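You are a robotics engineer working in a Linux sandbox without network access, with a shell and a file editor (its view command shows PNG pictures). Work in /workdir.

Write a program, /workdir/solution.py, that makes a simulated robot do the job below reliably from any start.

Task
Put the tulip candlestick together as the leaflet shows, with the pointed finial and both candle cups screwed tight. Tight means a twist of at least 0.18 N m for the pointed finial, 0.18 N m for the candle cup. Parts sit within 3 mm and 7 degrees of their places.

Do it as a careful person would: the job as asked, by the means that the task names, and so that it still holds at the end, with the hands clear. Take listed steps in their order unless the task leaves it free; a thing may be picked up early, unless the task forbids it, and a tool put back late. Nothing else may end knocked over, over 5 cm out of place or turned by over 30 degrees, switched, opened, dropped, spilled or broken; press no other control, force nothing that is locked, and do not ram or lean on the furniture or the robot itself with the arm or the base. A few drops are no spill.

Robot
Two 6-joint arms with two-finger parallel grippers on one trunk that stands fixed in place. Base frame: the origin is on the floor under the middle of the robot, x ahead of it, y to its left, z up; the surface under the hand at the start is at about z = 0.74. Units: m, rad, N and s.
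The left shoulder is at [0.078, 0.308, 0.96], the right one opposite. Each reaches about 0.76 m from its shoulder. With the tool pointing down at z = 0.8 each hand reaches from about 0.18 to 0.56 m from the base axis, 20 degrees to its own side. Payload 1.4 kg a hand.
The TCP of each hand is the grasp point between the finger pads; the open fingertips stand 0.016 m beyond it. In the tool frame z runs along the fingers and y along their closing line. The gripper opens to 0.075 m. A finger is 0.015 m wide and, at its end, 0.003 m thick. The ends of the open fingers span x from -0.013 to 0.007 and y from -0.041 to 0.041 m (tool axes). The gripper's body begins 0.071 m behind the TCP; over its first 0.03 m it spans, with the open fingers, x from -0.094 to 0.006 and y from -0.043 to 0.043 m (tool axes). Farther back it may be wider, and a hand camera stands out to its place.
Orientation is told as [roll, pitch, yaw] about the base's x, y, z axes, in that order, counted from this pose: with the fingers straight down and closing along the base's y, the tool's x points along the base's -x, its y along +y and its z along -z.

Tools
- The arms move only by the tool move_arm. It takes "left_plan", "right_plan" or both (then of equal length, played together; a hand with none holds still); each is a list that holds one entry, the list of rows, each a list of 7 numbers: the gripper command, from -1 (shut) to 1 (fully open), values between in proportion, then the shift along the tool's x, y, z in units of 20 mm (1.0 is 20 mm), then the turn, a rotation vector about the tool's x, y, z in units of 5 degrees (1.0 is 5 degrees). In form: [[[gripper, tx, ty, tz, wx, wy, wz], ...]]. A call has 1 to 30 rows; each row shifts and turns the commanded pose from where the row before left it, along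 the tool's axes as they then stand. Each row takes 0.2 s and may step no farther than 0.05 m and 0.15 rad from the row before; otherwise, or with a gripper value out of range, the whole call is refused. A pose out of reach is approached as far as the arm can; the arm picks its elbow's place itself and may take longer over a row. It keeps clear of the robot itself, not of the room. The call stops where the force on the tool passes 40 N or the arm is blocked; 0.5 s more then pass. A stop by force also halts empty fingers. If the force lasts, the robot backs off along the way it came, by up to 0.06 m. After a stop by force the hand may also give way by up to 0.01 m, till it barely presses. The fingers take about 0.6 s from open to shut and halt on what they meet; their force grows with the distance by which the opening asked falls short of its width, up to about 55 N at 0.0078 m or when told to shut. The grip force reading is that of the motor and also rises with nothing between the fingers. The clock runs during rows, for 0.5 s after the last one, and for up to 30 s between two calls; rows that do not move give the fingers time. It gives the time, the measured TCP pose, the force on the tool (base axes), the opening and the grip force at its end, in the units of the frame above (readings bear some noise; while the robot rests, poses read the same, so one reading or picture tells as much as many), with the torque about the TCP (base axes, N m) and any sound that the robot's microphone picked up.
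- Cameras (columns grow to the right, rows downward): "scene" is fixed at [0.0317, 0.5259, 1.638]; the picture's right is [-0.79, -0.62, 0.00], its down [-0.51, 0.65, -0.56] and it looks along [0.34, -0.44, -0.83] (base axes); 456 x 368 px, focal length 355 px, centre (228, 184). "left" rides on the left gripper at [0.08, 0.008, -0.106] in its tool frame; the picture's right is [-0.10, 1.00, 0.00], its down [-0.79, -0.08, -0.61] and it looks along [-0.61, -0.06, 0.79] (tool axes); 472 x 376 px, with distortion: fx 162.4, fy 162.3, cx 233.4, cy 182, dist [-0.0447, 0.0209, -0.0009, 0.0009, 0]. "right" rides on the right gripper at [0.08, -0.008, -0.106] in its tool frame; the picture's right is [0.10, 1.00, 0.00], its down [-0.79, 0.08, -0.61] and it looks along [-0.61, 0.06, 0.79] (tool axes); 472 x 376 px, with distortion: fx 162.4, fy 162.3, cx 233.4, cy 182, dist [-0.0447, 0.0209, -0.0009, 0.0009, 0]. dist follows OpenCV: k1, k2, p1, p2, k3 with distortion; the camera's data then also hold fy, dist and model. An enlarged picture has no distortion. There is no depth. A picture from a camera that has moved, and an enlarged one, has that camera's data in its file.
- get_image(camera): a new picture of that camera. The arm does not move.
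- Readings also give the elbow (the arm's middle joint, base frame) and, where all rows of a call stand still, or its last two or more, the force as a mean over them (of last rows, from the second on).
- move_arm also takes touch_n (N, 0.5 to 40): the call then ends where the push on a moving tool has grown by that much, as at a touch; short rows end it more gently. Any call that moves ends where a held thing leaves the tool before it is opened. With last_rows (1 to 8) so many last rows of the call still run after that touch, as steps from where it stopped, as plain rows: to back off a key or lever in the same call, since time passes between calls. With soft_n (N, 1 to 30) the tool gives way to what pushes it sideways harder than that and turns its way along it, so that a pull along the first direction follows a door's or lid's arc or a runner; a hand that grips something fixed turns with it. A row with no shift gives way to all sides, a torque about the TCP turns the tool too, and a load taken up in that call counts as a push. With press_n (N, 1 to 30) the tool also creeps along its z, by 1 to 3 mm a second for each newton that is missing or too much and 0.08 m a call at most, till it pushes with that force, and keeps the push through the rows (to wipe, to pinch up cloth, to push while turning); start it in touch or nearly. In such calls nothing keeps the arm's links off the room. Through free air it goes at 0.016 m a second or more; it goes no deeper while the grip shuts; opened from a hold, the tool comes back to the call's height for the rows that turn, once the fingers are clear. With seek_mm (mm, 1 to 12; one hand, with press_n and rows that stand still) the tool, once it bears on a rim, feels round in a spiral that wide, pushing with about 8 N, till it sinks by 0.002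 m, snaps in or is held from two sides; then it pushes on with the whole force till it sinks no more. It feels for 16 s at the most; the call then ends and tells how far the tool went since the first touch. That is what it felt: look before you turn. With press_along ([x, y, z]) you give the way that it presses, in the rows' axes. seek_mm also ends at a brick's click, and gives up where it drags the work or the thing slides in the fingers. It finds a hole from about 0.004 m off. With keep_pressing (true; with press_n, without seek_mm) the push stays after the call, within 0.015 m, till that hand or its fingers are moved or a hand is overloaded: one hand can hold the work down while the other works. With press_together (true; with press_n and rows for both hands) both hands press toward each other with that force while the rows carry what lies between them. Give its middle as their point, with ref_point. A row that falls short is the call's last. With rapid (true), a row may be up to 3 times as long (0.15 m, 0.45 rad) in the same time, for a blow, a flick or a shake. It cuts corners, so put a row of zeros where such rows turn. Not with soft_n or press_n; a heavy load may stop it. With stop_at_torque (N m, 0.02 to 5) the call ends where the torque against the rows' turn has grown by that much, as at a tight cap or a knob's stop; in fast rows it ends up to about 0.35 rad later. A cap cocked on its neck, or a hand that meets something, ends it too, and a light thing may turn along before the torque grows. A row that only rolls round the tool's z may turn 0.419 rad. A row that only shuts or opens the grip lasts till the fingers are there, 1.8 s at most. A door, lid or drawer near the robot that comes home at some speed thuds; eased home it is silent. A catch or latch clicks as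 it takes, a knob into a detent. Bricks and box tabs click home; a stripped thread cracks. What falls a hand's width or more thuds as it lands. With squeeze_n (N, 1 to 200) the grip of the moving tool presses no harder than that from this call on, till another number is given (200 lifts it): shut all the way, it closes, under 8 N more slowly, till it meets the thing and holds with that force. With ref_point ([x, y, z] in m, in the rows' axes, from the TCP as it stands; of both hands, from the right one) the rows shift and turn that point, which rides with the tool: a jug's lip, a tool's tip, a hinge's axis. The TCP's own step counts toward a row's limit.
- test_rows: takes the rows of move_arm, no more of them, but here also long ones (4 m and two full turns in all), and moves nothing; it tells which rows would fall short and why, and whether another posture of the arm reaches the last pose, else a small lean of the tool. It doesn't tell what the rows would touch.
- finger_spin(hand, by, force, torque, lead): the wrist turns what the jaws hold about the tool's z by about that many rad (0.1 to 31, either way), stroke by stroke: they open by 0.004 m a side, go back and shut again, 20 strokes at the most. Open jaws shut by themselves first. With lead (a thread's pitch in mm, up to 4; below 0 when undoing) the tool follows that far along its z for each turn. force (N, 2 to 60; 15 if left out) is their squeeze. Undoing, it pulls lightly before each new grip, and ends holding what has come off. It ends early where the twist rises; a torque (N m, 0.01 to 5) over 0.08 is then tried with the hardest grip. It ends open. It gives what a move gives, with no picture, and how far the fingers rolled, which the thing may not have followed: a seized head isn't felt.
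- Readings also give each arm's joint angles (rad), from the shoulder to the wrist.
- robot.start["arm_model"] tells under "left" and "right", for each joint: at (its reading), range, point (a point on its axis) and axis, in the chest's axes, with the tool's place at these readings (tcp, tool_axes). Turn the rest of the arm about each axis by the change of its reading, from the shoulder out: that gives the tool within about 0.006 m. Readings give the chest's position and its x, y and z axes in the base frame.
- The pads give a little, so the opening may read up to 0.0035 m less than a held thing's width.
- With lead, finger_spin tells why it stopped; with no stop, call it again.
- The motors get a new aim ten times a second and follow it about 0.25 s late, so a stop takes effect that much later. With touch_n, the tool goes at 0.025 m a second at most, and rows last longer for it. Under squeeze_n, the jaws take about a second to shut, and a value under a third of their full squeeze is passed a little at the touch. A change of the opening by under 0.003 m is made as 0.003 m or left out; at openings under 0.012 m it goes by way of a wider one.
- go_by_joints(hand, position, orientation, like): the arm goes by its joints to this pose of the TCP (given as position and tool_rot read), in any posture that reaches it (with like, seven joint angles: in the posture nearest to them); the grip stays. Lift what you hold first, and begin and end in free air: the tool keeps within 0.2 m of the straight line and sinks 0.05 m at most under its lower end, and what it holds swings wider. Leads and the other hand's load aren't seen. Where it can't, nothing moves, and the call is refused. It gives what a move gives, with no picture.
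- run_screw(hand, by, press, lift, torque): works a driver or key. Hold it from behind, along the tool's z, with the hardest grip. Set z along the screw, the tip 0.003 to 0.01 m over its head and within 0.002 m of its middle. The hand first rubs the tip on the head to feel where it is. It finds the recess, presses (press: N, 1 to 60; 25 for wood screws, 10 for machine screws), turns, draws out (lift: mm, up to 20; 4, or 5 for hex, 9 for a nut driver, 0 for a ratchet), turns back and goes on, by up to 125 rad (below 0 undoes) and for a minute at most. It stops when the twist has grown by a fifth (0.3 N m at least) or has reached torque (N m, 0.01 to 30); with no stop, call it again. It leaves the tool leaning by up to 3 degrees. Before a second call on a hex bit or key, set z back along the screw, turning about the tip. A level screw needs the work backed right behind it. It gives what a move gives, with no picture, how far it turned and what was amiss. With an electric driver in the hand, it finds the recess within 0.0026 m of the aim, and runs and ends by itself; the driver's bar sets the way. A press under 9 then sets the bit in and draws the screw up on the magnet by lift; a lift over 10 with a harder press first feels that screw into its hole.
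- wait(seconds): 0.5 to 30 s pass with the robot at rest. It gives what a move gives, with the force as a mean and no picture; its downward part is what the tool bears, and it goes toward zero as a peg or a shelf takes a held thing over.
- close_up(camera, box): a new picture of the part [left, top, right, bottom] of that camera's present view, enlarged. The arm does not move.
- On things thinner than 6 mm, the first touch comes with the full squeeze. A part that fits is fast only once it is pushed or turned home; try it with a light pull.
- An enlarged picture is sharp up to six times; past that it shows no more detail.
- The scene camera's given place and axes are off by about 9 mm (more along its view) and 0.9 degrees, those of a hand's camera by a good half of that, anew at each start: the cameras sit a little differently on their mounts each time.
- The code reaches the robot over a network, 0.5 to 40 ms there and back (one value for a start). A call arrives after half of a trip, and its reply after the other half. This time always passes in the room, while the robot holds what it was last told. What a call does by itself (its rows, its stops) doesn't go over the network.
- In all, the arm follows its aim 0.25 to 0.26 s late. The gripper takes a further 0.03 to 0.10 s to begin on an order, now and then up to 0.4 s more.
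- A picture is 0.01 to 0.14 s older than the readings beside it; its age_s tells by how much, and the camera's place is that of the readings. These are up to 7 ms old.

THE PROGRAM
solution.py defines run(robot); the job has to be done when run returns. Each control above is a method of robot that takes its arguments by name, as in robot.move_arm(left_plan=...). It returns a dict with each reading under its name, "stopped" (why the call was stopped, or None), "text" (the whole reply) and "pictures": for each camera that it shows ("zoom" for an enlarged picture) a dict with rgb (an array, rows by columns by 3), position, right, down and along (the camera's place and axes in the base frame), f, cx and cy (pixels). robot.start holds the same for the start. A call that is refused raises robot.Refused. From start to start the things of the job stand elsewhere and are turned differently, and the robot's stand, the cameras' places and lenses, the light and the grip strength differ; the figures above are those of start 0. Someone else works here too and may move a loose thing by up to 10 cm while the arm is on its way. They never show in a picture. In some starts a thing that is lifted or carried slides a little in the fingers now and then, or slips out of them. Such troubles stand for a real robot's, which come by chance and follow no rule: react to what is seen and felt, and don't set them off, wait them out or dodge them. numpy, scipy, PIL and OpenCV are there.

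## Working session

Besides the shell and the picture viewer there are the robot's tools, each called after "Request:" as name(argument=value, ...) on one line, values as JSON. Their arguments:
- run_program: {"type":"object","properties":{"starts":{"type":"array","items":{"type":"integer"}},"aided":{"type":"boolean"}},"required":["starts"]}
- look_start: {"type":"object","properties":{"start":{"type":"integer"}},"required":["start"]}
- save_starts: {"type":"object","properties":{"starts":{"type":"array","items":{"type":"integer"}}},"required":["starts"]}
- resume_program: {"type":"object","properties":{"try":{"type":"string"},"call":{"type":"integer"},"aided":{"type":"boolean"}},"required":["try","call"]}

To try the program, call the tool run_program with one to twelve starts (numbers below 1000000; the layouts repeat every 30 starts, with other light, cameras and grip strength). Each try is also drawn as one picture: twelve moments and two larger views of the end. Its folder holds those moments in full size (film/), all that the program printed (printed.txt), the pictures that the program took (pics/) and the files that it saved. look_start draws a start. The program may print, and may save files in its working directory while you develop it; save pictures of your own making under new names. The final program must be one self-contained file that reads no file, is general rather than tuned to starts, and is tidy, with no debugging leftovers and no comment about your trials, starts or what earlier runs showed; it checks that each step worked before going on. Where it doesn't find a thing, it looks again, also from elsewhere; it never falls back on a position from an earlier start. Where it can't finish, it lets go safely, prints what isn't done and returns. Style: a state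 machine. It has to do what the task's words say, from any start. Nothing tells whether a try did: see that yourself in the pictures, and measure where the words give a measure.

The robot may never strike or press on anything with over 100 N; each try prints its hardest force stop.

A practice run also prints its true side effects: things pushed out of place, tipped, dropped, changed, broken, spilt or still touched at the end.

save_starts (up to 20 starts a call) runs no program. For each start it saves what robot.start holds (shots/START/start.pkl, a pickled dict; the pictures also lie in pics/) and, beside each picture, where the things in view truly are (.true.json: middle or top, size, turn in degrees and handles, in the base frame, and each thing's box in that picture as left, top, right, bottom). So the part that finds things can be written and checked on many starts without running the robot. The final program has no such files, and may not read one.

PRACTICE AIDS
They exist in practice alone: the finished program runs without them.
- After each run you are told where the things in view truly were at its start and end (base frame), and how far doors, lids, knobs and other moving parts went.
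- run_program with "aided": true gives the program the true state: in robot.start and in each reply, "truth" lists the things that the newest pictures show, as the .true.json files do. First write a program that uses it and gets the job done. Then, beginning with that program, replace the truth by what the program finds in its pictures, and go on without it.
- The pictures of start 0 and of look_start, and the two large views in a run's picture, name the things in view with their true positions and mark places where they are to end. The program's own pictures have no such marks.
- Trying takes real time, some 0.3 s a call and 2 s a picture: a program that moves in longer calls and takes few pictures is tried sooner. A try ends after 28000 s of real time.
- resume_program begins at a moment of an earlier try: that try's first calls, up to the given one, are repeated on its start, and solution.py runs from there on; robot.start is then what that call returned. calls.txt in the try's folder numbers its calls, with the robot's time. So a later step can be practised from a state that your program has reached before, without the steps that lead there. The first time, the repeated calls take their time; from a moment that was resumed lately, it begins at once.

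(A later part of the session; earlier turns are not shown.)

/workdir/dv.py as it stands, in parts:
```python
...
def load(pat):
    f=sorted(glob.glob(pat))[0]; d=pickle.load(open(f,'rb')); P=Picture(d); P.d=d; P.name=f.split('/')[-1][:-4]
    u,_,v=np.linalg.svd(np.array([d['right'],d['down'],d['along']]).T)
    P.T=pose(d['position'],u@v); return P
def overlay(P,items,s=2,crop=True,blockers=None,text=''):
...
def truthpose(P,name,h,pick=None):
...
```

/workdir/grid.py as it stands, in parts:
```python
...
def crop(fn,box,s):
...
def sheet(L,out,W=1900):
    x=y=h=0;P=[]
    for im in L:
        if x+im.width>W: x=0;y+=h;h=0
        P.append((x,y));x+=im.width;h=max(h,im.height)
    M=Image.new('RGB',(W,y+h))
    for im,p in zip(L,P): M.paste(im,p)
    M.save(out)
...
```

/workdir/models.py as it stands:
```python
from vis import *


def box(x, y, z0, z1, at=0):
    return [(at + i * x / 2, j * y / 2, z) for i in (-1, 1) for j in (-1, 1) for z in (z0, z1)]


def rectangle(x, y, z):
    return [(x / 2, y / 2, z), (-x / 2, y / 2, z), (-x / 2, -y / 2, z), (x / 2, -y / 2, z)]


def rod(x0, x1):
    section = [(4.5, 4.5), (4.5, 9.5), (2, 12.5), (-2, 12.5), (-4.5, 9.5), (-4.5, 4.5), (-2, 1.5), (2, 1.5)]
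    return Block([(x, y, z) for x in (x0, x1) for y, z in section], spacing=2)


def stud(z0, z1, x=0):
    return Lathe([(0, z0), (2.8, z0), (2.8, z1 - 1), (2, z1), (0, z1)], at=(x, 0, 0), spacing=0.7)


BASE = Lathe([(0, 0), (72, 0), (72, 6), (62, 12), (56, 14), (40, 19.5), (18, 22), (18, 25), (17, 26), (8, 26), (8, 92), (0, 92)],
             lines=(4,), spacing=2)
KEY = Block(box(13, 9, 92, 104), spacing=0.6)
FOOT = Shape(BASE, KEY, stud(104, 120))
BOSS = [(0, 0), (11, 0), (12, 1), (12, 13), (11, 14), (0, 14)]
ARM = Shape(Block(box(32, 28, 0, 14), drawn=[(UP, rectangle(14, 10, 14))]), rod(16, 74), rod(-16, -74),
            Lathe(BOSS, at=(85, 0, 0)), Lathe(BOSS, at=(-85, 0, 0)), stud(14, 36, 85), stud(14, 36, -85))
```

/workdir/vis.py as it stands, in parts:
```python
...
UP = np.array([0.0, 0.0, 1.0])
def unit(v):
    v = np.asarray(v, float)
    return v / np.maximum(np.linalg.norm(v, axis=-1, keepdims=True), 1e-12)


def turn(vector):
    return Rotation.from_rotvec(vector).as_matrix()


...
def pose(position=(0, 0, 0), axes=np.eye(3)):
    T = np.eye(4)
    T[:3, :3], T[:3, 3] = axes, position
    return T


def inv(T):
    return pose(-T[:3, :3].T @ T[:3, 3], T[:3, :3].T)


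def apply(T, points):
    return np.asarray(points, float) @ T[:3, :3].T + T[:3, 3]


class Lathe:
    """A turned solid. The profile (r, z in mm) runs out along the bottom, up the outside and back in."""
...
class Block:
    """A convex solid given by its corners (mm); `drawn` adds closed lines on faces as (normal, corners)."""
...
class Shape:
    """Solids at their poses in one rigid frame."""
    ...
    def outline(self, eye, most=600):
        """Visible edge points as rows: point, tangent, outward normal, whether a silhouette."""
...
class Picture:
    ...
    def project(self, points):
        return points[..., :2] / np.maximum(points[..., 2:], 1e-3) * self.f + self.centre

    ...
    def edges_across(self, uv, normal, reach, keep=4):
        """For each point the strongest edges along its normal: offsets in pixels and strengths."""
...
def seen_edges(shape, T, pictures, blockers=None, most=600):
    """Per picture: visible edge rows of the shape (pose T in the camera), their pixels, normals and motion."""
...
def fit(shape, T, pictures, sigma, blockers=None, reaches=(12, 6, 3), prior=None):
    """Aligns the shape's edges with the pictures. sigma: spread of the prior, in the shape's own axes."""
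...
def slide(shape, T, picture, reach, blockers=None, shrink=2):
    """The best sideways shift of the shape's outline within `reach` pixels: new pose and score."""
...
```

View /workdir/tmp/a.png

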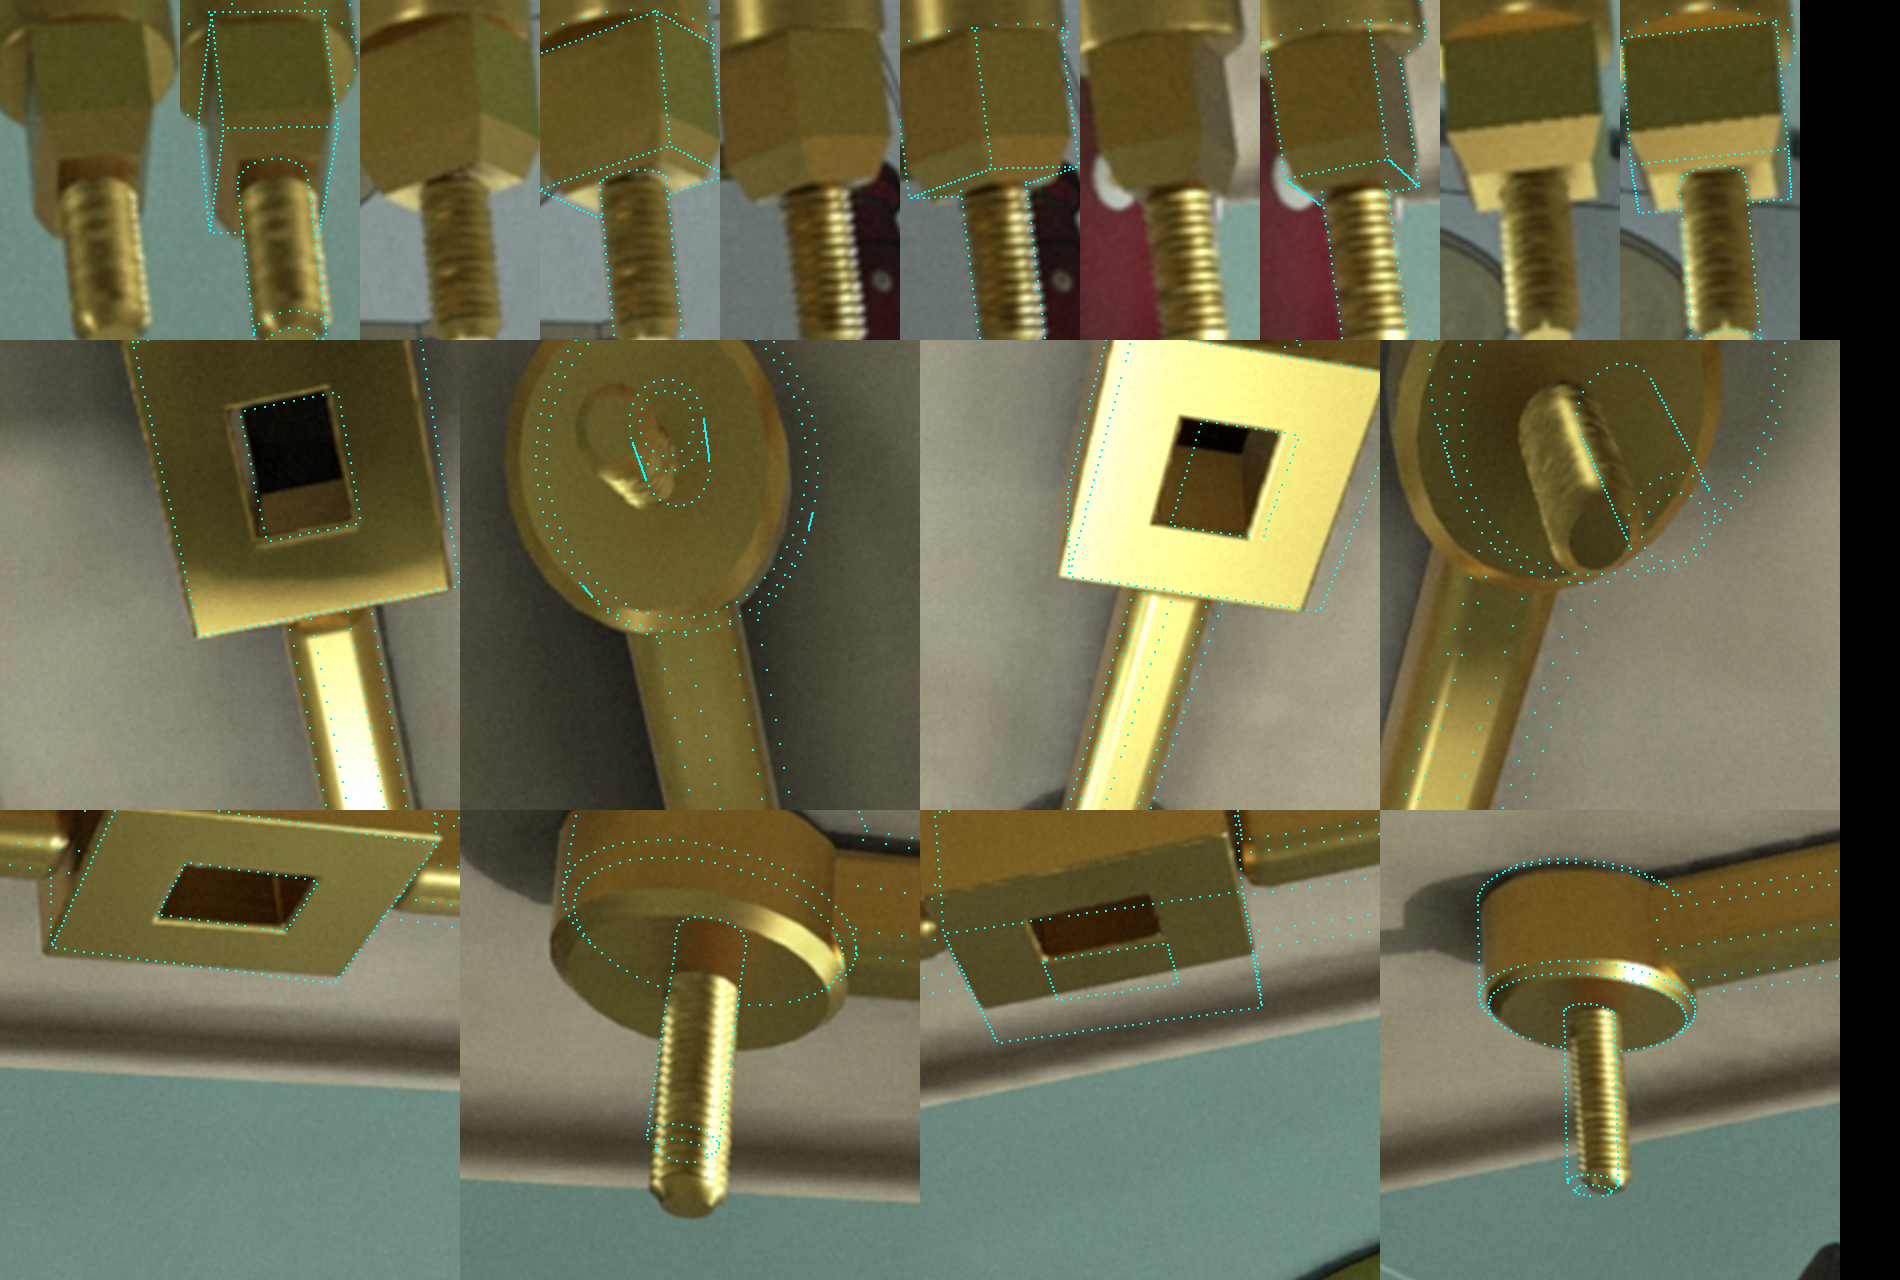

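```bash
cd /workdir; cat > gcal.py <<'EOF'
from dv import *
from scipy.spatial import cKDTree
def gcal(build,par,V,Ts,sig,free,iters=5,reach0=5,blockers=None,sd=1.0,T0=None):
    "build(dict)->Shape"
    par={k:v+1e-4*np.random.rand() for k,v in par.items()}; p0=dict(par); T0=T0 or list(Ts); n=len(free)
    for it in range(iters):
        sh=build(par); alt=[build({**par,k:par[k]+1e-3}) for k in free]
        A=np.zeros((n,n));b=np.zeros(n);sups=[]; reach=reach0 if it<iters-2 else 3
        for k,G in enumerate(V):
            bl=blockers[k] if blockers else None
            Ts[k],sup,_=fit(sh,Ts[k],G,sig,bl,reaches=(reach,),prior=T0[k]); sups.append(sup)
            S=seen_edges(sh,Ts[k],G,bl,most=5000)
            if not S: continue
            rows=np.vstack([s[1] for s in S]); pull=np.vstack([s[4] for s in S])
            F=[P.edges_across(uv,nm,reach) for P,_,uv,nm,_ in S]; off=np.vstack([f[0] for f in F]); st=np.vstack([f[1] for f in F])
            like=st**2/(st**2+9)*np.exp(-0.5*(off/(reach/2))**2); like/=like.sum(1,keepdims=True)+0.2
            w=like.sum(1); d=(like*off).sum(1)/(w+1e-9); w=w/8
            K=np.zeros((len(rows),n)); eye=inv(Ts[k])[:3,3]
            for j,a in enumerate(alt):
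                r2=a.outline(eye,5000); dist,i=cKDTree(r2[:,:3]).query(rows[:,:3])
                K[:,j]=np.where(dist<1e-5,((r2[i,:3]-rows[:,:3])*pull).sum(1)/1e-3,0)
            J=np.hstack([pull,np.cross(rows[:,:3],pull)])
            H=(J.T*w)@J+np.diag(1/np.array(sig)**2); B=(K.T*w)@J; Hi=np.linalg.inv(H)
            A+=(K.T*w)@K-B@Hi@B.T; b+=K.T@(w*d)-B@Hi@(J.T@(w*d))
        st=np.linalg.solve(A+np.eye(n)*(1+1/sd**2),b+np.array([p0[k]-par[k] for k in free])/sd**2)
        for k,s in zip(free,st): par[k]+=s
    C=np.linalg.inv(A+np.eye(n)/sd**2)
    print({k:f'{par[k]:.2f}~{np.sqrt(C[i,i]):.2f}' for i,k in enumerate(free)}); print('support',np.round(sups,2))
    return par
def locate(sh,T,G,sig,reach=60,yaws=(0,),depths=(-.01,0,.01),bl=None):
    best=None
    for y in yaws:
        for dz in depths:
            Tt=pose(unit(T[:3,3])*dz)@T@pose(axes=turn([0,0,y]))
            Tt,s=slide(sh,Tt,G[0],reach,bl); Tt,sup,_=fit(sh,Tt,G[:1],sig,bl,reaches=(8,5,3))
            if best is None or sup>best[0]: best=(sup,Tt)
    return fit(sh,best[1],G,sig,bl,reaches=(8,5,3),prior=T)[0]
EOF
cat > t1.py <<'EOF'
from gcal import *
from models import *
L=[]
def foot(p):
    return Shape(Lathe([(0,0),(72,0),(72,p['e']),(p['r1'],p['z1']),(p['r2'],p['z2']),(p['r3'],p['z3']),(p['rf'],p['zf0']),(p['rf'],p['zf1']),(p['rf2'],p['zf']),(p['rs'],p['zf']),(p['rs'],p['zs0']),(p['rs2'],p['zs']),(0,p['zs'])],lines=(4,),spacing=1.5),
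      Block(box(p['kx'],p['ky'],p['zs'],p['kz'])+rectangle(p['tx'],p['ty'],p['tz']),spacing=0.5),
      Lathe([(0,p['tz']),(p['sr'],p['tz']),(p['sr'],p['sz']-1),(2,p['sz']),(0,p['sz'])],spacing=0.5))
par=dict(e=6,r1=62,z1=12,r2=57,z2=13,r3=40,z3=19.5,rf=18,zf0=22,zf1=25,rf2=17,zf=26,rs=8,zs0=91,rs2=7,zs=92,kx=13,ky=9,kz=101,tx=10,ty=6.5,tz=104,sr=2.8,sz=120)
sig=[.01,.01,.01,.05,.05,.03]
V=[[load(f'runs/009_start28/v{n+k:03d}*.pkl') for k in (0,2,3)] for n in (47,52,57,62,67)]+[[load(f'runs/006_start0/v{n:03d}*.pkl') for n in (24,26)]]
Ts=[locate(foot(par),inv(G[0].T)@truthpose(G[0],'foot',.12),G,sig) for G in V]
par=gcal(foot,par,V,Ts,sig,list(par),iters=7,sd=1.5)
for G,T in zip(V,Ts):
    P=G[1]; u,v=P.project(apply(T,[0,0,.104]))*3
    L+=[overlay(P,[(foot(par),T)],3,crop=False).crop((u-100,v-170,u+100,v+220))]
L+=[overlay(V[k][2],[(foot(par),Ts[k])],1,crop=False).crop((60,0,400,376)) for k in (2,4)]
def arm(p):
    def rod(x0,x1):
        sec=[(s*y,7+t*z) for s in(-1,1) for t in (-1,1) for y,z in ((p['ry'],p['rz']-p['c']),(p['ry']-p['c']*.3,p['rz']-p['c']*.3),(p['ry']-p['c'],p['rz']))]
        return Block([(x,y,z) for x in (x0,x1) for y,z in sec],spacing=1.5)
    B=[(0,0),(p['br']-p['bc'],0),(p['br'],p['bc']),(p['br'],p['bh']-p['bc']),(p['br']-p['bc'],p['bh']),(0,p['bh'])]
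    x=97-p['br']
    S=[(0,p['bh']),(p['sr'],p['bh']),(p['sr'],p['sz']-1),(2,p['sz']),(0,p['sz'])]
    return Shape(Block(box(p['hx'],p['hy'],0,p['hz']),drawn=[(UP,rectangle(p['ox'],p['oy'],p['hz']))]),rod(16,74),rod(-16,-74),*[Lathe(Q,at=(s*x,0,0)) for Q in (B,S) for s in(-1,1)])
par=dict(ry=4.5,rz=5.5,c=3,br=12,bc=1,bh=14,sr=2.8,sz=36,hx=32,hy=28,hz=14,ox=14,oy=10)
V=[[load(f'runs/009_start28/v{n+k:03d}*.pkl') for k in (0,2,3)] for n in (8,21,34,39)]+[[load(f'runs/006_start0/v{n:03d}*.pkl')] for n in (10,20)]
Ts=[locate(arm(par),inv(G[0].T)@truthpose(G[0],'arm',.036),G,sig,yaws=(-.06,-.03,0,.03,.06)) for G in V]
par=gcal(arm,par,V,Ts,sig,list(par),iters=7,sd=1.5)
for G,T in list(zip(V,Ts))[:4]:
    L+=[overlay(G[k],[(arm(par),T)],2,crop=False).crop((240,130,700,600)) for k in (1,2)]
sheet(L,'tmp/a.png')
EOF
time python3 t1.py
```

```text
{'e': '5.82~0.12', 'r1': '61.95~1.33', 'z1': '10.84~0.65', 'r2': '60.03~0.06', 'z2': '10.61~0.13', 'r3': '40.00~1.50', 'z3': '19.50~1.50', 'rf': '17.83~0.10', 'zf0': '23.03~0.18', 'zf1': '24.34~0.38', 'rf2': '16.66~0.07', 'zf': '26.05~0.14', 'rs': '7.89~0.04', 'zs0': '92.47~0.19', 'rs2': '6.91~1.50', 'zs': '92.37~0.20', 'kx': '12.75~0.14', 'ky': '9.06~0.12', 'kz': '100.83~0.41', 'tx': '10.08~0.23', 'ty': '6.68~0.19', 'tz': '104.90~0.17', 'sr': '2.83~0.04', 'sz': '118.77~0.18'}
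support [0.61 0.65 0.55 0.5  0.66 0.62]
{'ry': '4.86~0.06', 'rz': '5.94~0.11', 'c': '2.65~0.28', 'br': '11.93~0.03', 'bc': '1.50~0.04', 'bh': '14.66~0.08', 'sr': '2.81~0.04', 'sz': '36.43~0.16', 'hx': '33.19~0.10', 'hy': '27.60~0.08', 'hz': '14.51~0.08', 'ox': '14.38~0.19', 'oy': '10.44~0.16'}
support [0.52 0.61 0.51 0.2  0.62 0.61]
real	0m15.798s
user	0m15.549s
sys	0m0.176s
```

View /workdir/tmp/a.png

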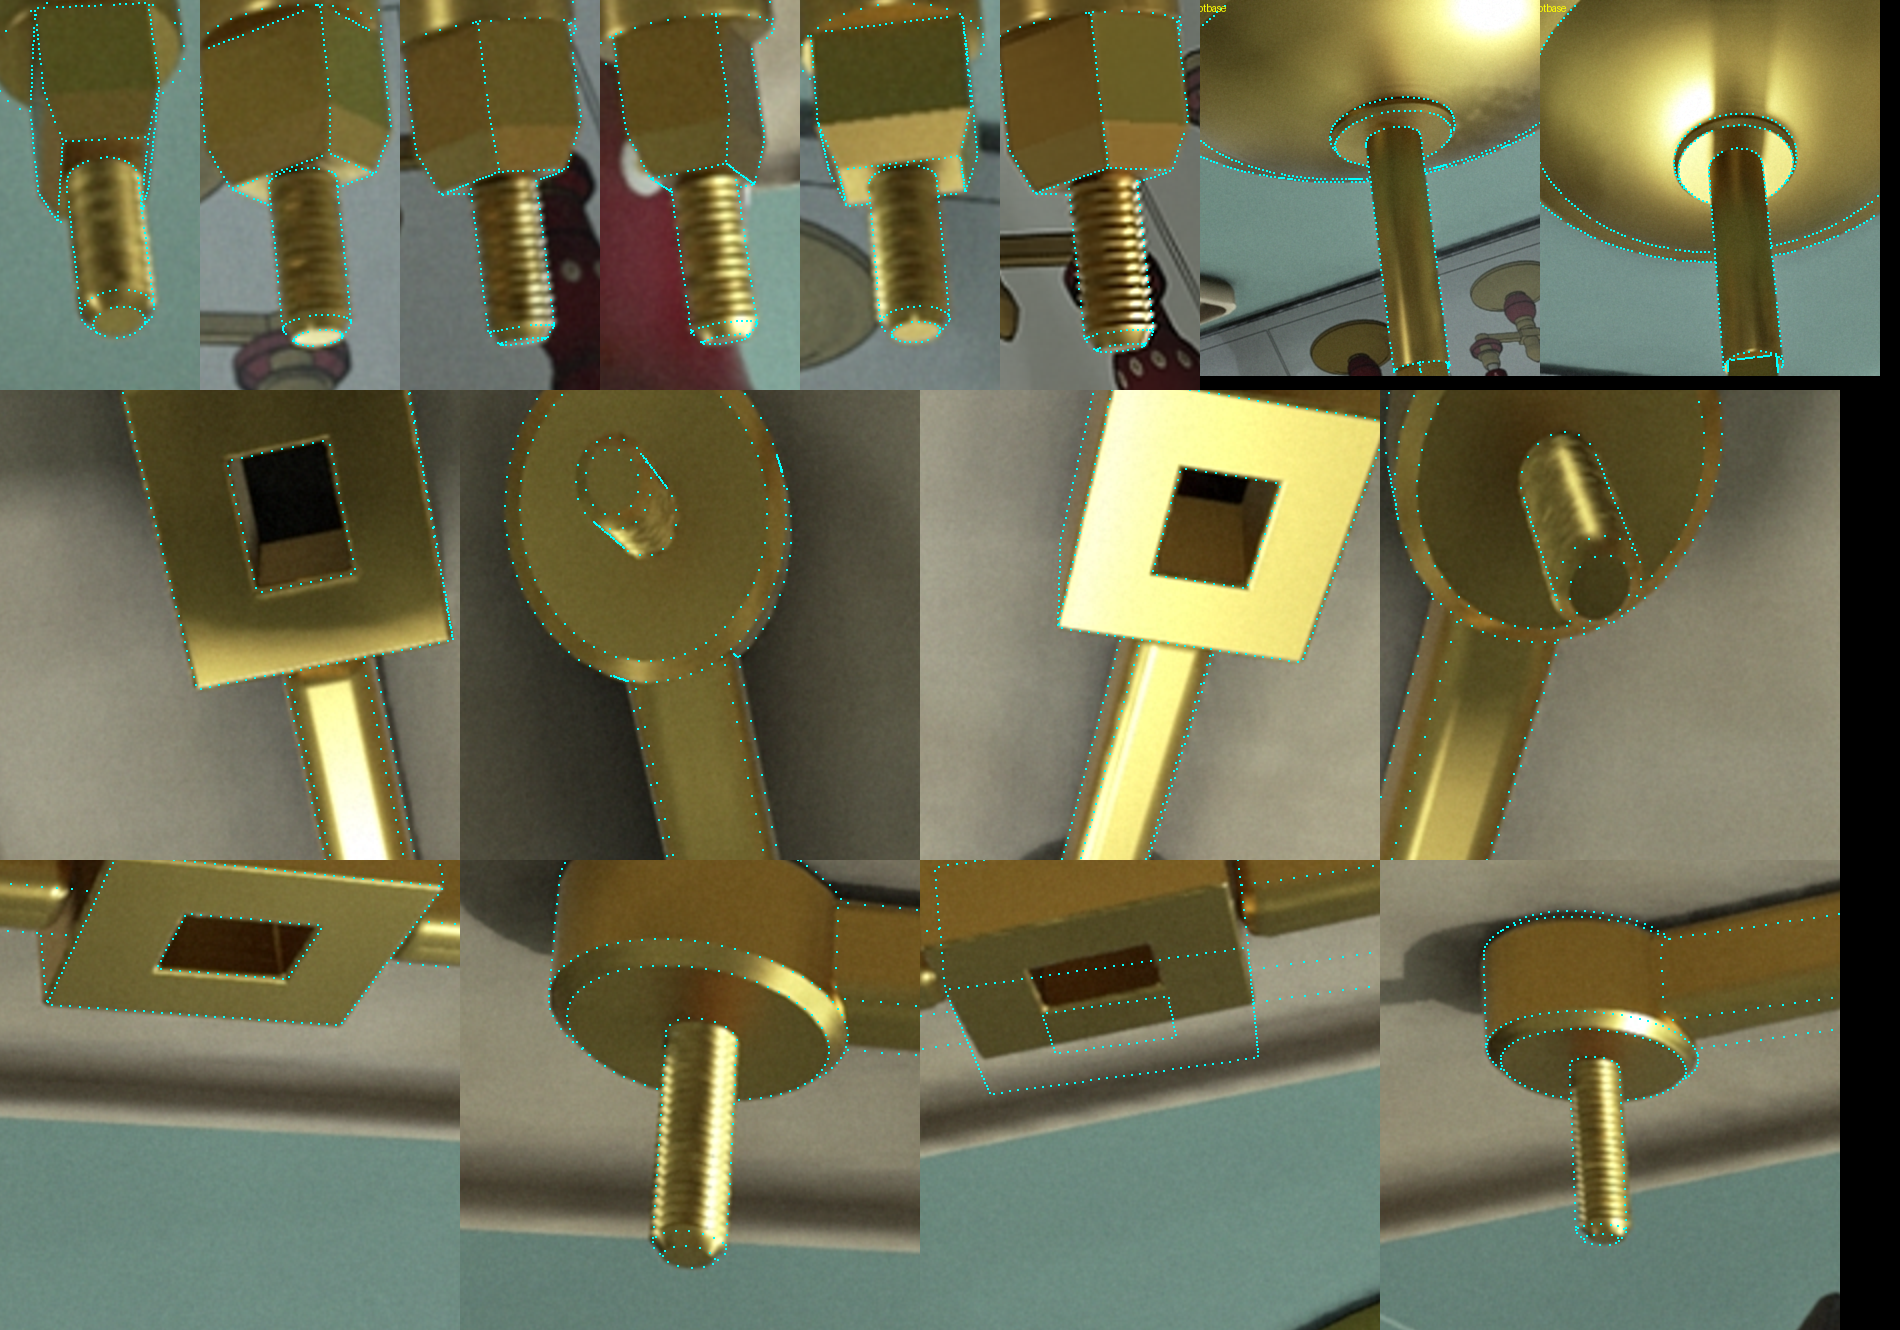

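```bash
cd /workdir; ls; cat kin.py; cat lib.py
```

```text
__pycache__
calib.py
dv.py
gcal.py
grid.py
kin.py
lib.py
models.py
mont.py
pics
runs
shots
solution.py
start0
t1.py
tmp
truth.py
vis.py
import numpy as np
from scipy.spatial.transform import Rotation as Rot
R0=np.diag([-1.,1.,-1.])
def rv(v): return Rot.from_rotvec(v).as_matrix()
def tool_R(rpy): return Rot.from_euler('xyz',rpy).as_matrix()@R0
class Kin:
    def __init__(s,start,side):
        m=start['arm_model'][side]
        s.idx=[0,1,3,4,5,6]
        s.at=np.array(m['at'])[s.idx]; s.rng=np.array(m['range'])[s.idx]
        C=np.array(start['chest axes']).T; c=np.array(start['chest position'])
        s.pt=np.array(m['point'])[s.idx]@C.T+c; s.ax=np.array(m['axis'])[s.idx]@C.T
        s.ax/=np.linalg.norm(s.ax,axis=1)[:,None]
        s.p0=C@np.array(m['tcp'])+c
        u,_,v=np.linalg.svd(C@np.array(m['tool_axes']).T); s.R0=u@v
    def fk(s,q,jac=False):
        R=np.eye(3);t=np.zeros(3);A=[];P=[]
        for i in range(6):
            A.append(R@s.ax[i]);P.append(R@s.pt[i]+t)
            Ri=rv(s.ax[i]*(q[i]-s.at[i]))
            t=t+R@(s.pt[i]-Ri@s.pt[i]);R=R@Ri
        p=R@s.p0+t
        if jac:
            A=np.array(A);P=np.array(P)
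            return p,R@s.R0,np.vstack([np.cross(A,p-P).T,A.T]),P
        return p,R@s.R0
    def ik(s,p,R,q=None):
        q=s.at.copy() if q is None else q.copy()
        for _ in range(60):
            pp,RR,J,_=s.fk(q,True)
            e=np.r_[p-pp,Rot.from_matrix(R@RR.T).as_rotvec()]
            if np.abs(e).max()<1e-5: break
            d=np.linalg.solve(J.T@J+1e-4*np.eye(6),J.T@e)
            q=np.clip(q+d*min(1,0.3/np.abs(d).max()),s.rng[:,0],s.rng[:,1])
        return q,np.linalg.norm(e[:3])+0.1*np.linalg.norm(e[3:])
if __name__=='__main__':
    import pickle
    np.set_printoptions(precision=3,suppress=True,linewidth=160)
    st=pickle.load(open('shots/0/start.pkl','rb'))
    for side,sg in(('left',1),('right',-1)):
        K=Kin(st,side)
        print(K.fk(K.at),tool_R(st[side+'_tool_rot']))
        print(K.fk(np.zeros(6),True))
    K=Kin(st,'left')
    for z in (0.76,0.86,0.9,0.95,1.0):
        for pitch in (0,-15,-30,-45):
          out=[]
          for yaw in (0,60,90):
            rr=[r for r in np.arange(0.1,0.75,0.01) if K.ik(np.array([0.06+r,0.3,z]),tool_R([0,np.radians(pitch),np.radians(yaw)]))[1]<1e-3]
            out.append((round(rr[0],2),round(rr[-1],2)) if rr else None)
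          print(z,pitch,[tuple(map(float,o)) if o else o for o in out])
import numpy as np, pickle, time, os, sys
from scipy.spatial.transform import Rotation as Rot
from PIL import Image
from kin import *
np.set_printoptions(precision=4,suppress=True,linewidth=170)
def logR(R): return Rot.from_matrix(R).as_rotvec()
def down(yaw=0,pitch=0):
    "yaw, pitch in degrees; pitch>0: fingers lean forward"
    return tool_R([0,-np.radians(pitch),np.radians(yaw)])
class Bot:
    def __init__(s,robot,start=None):
        s.r=robot; s.last=robot.start; s.n=0
        st=start or robot.start
        if 'arm_model' not in st: st=pickle.load(open('/workdir/shots/0/start.pkl','rb'))
        s.K={h:Kin(st,h) for h in('left','right')}
        s.cmd={}; s.g={}
        for h in s.K: s.sync(h); s.g[h]=1.0
        s.truth={}
        s.note(robot.start)
    def note(s,r):
        if 'left_position' in r: s.last=r
        if 'truth' in r: s.tr=r['truth']
        return r
    def pose(s,h): return np.array(s.last[h+'_position']),tool_R(s.last[h+'_tool_rot'])
    def q(s,h): return np.array(s.last[h+'_joint angles'])[[0,1,3,4,5,6]]
    def sync(s,h): s.cmd[h]=s.pose(h)
    def rows(s,h,poses,g):
        p,R=s.cmd[h];out=[]
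        for p2,R2 in poses:
            out.append([g]+list(R.T@(p2-p)/0.02)+list(logR(R.T@R2)/np.radians(5)))
            p,R=p2,R2
        return [[float(x) for x in r] for r in out]
    def play(s,h,poses,g=None,**k):
        if g is not None: s.g[h]=g
        r=None
        for i in range(0,len(poses),30):
            ch=poses[i:i+30]
            r=s.note(s.r.move_arm(**{h+'_plan':[s.rows(h,ch,s.g[h])]},**k))
            s.cmd[h]=ch[-1]
            if r['stopped']:
                print('STOP',h,r['stopped']); s.sync(h); break
        return r
    def line(s,h,p,R=None,step=0.03,turn=0.12,frm=None):
        p0,Ra=frm or s.cmd[h]
        R=Ra if R is None else R; p=np.array(p,float)
        w=logR(Ra.T@R)
        n=max(1,int(np.ceil(max(np.linalg.norm(p-p0)/step,np.linalg.norm(w)/turn))))
        return [(p0+(p-p0)*k/n,Ra@rv(w*k/n)) for k in range(1,n+1)]
    def go(s,h,p,R=None,g=None,step=0.03,hold=0,**k):
        L=s.line(h,p,R,step); return s.play(h,L+[L[-1]]*hold,g,**k)
    def grip(s,h,g,n=1,**k): return s.play(h,[s.cmd[h]]*n,g,**k)
    def show(s,h,tag=''):
        r=s.last;p,R=s.pose(h)
        print(tag,h,'t',r['t'],'p',p,'err mm',((p-s.cmd[h][0])*1e3).round(1),'deg',np.degrees(logR(R@s.cmd[h][1].T)).round(1),'F',r[h+'_wrist_force'],'M',r[h+'_moment'],'gap',r[h+'_finger_gap'],r[h+'_grasp_force'],r['stopped'] or '')
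    def save(s,p,cam,name,r):
        s.n+=1
        d=dict(p);d['cam']=cam;d['read']={k:v for k,v in s.last.items() if k not in('pictures','text','truth')};d['truth']=r.get('truth');d['cmd']=dict(s.cmd)
        fn=f'v{s.n:03d}_{cam}_{name}'
        pickle.dump(d,open(fn+'.pkl','wb'));Image.fromarray(p['rgb']).save(fn+'.png')
        return d
    def pic(s,cam,name=''):
        r=s.note(s.r.get_image(camera=cam));return s.save(r['pictures'][cam],cam,name,r)
    def zoom(s,cam,u,v,z,name=''):
        W,H=(456,368) if cam=='scene' else (472,376)
        w,hh=W/z/2,H/z/2
        u=np.clip(u,w,W-w);v=np.clip(v,hh,H-hh)
        r=s.note(s.r.close_up(camera=cam,box=[float(u-w),float(v-hh),float(u+w),float(v+hh)]))
        return s.save(r['pictures']['zoom'],cam,name,r)
def proj(p,X):
    X=np.atleast_2d(X)-p['position']
    c=X@np.array([p['right'],p['down'],p['along']]).T
    x=c[:,:2]/c[:,2:]
    if 'dist' in p:
        r2=(x**2).sum(1,keepdims=True);x=x*(1+p['dist'][0]*r2+p['dist'][1]*r2*r2)
    return x*p['f']+[p['cx'],p['cy']]
def rpy(R): return [float(x) for x in Rot.from_matrix(R@R0).as_euler('xyz')]
def gbj(b,h,p,R):
    r=b.note(b.r.go_by_joints(hand=h,position=[float(x) for x in p],orientation=rpy(R)))
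    b.cmd[h]=(np.array(p,float),R); return r
def extra(r):
    return [l for l in r['text'].split('\n') if not l.startswith(('t:','left_','right_','chest ')) ]
def tolog():
    sys.stdout=open('log.txt','w',buffering=1)
def settle(b,h,p=None,R=None,amp=0.025,n=10,g=None):
    K=b.K[h]
    p=b.cmd[h][0] if p is None else np.array(p,float); R=b.cmd[h][1] if R is None else R
    q0,e=K.ik(p,R,b.q(h)); one=np.array([0.6,1,-1,1,1,1])
    pb,Rb=K.fk(q0); L=b.line(h,p,R)
    for k in range(n):
        pp,RR=K.fk(q0+one*amp*(1-k/n)*(-1)**k); L.append((p+pp-pb,RR@Rb.T@R))
    return b.play(h,L+[(p,R)],g)
def gap(w): return float(np.clip(w/0.075*2-1,-1,1))
```

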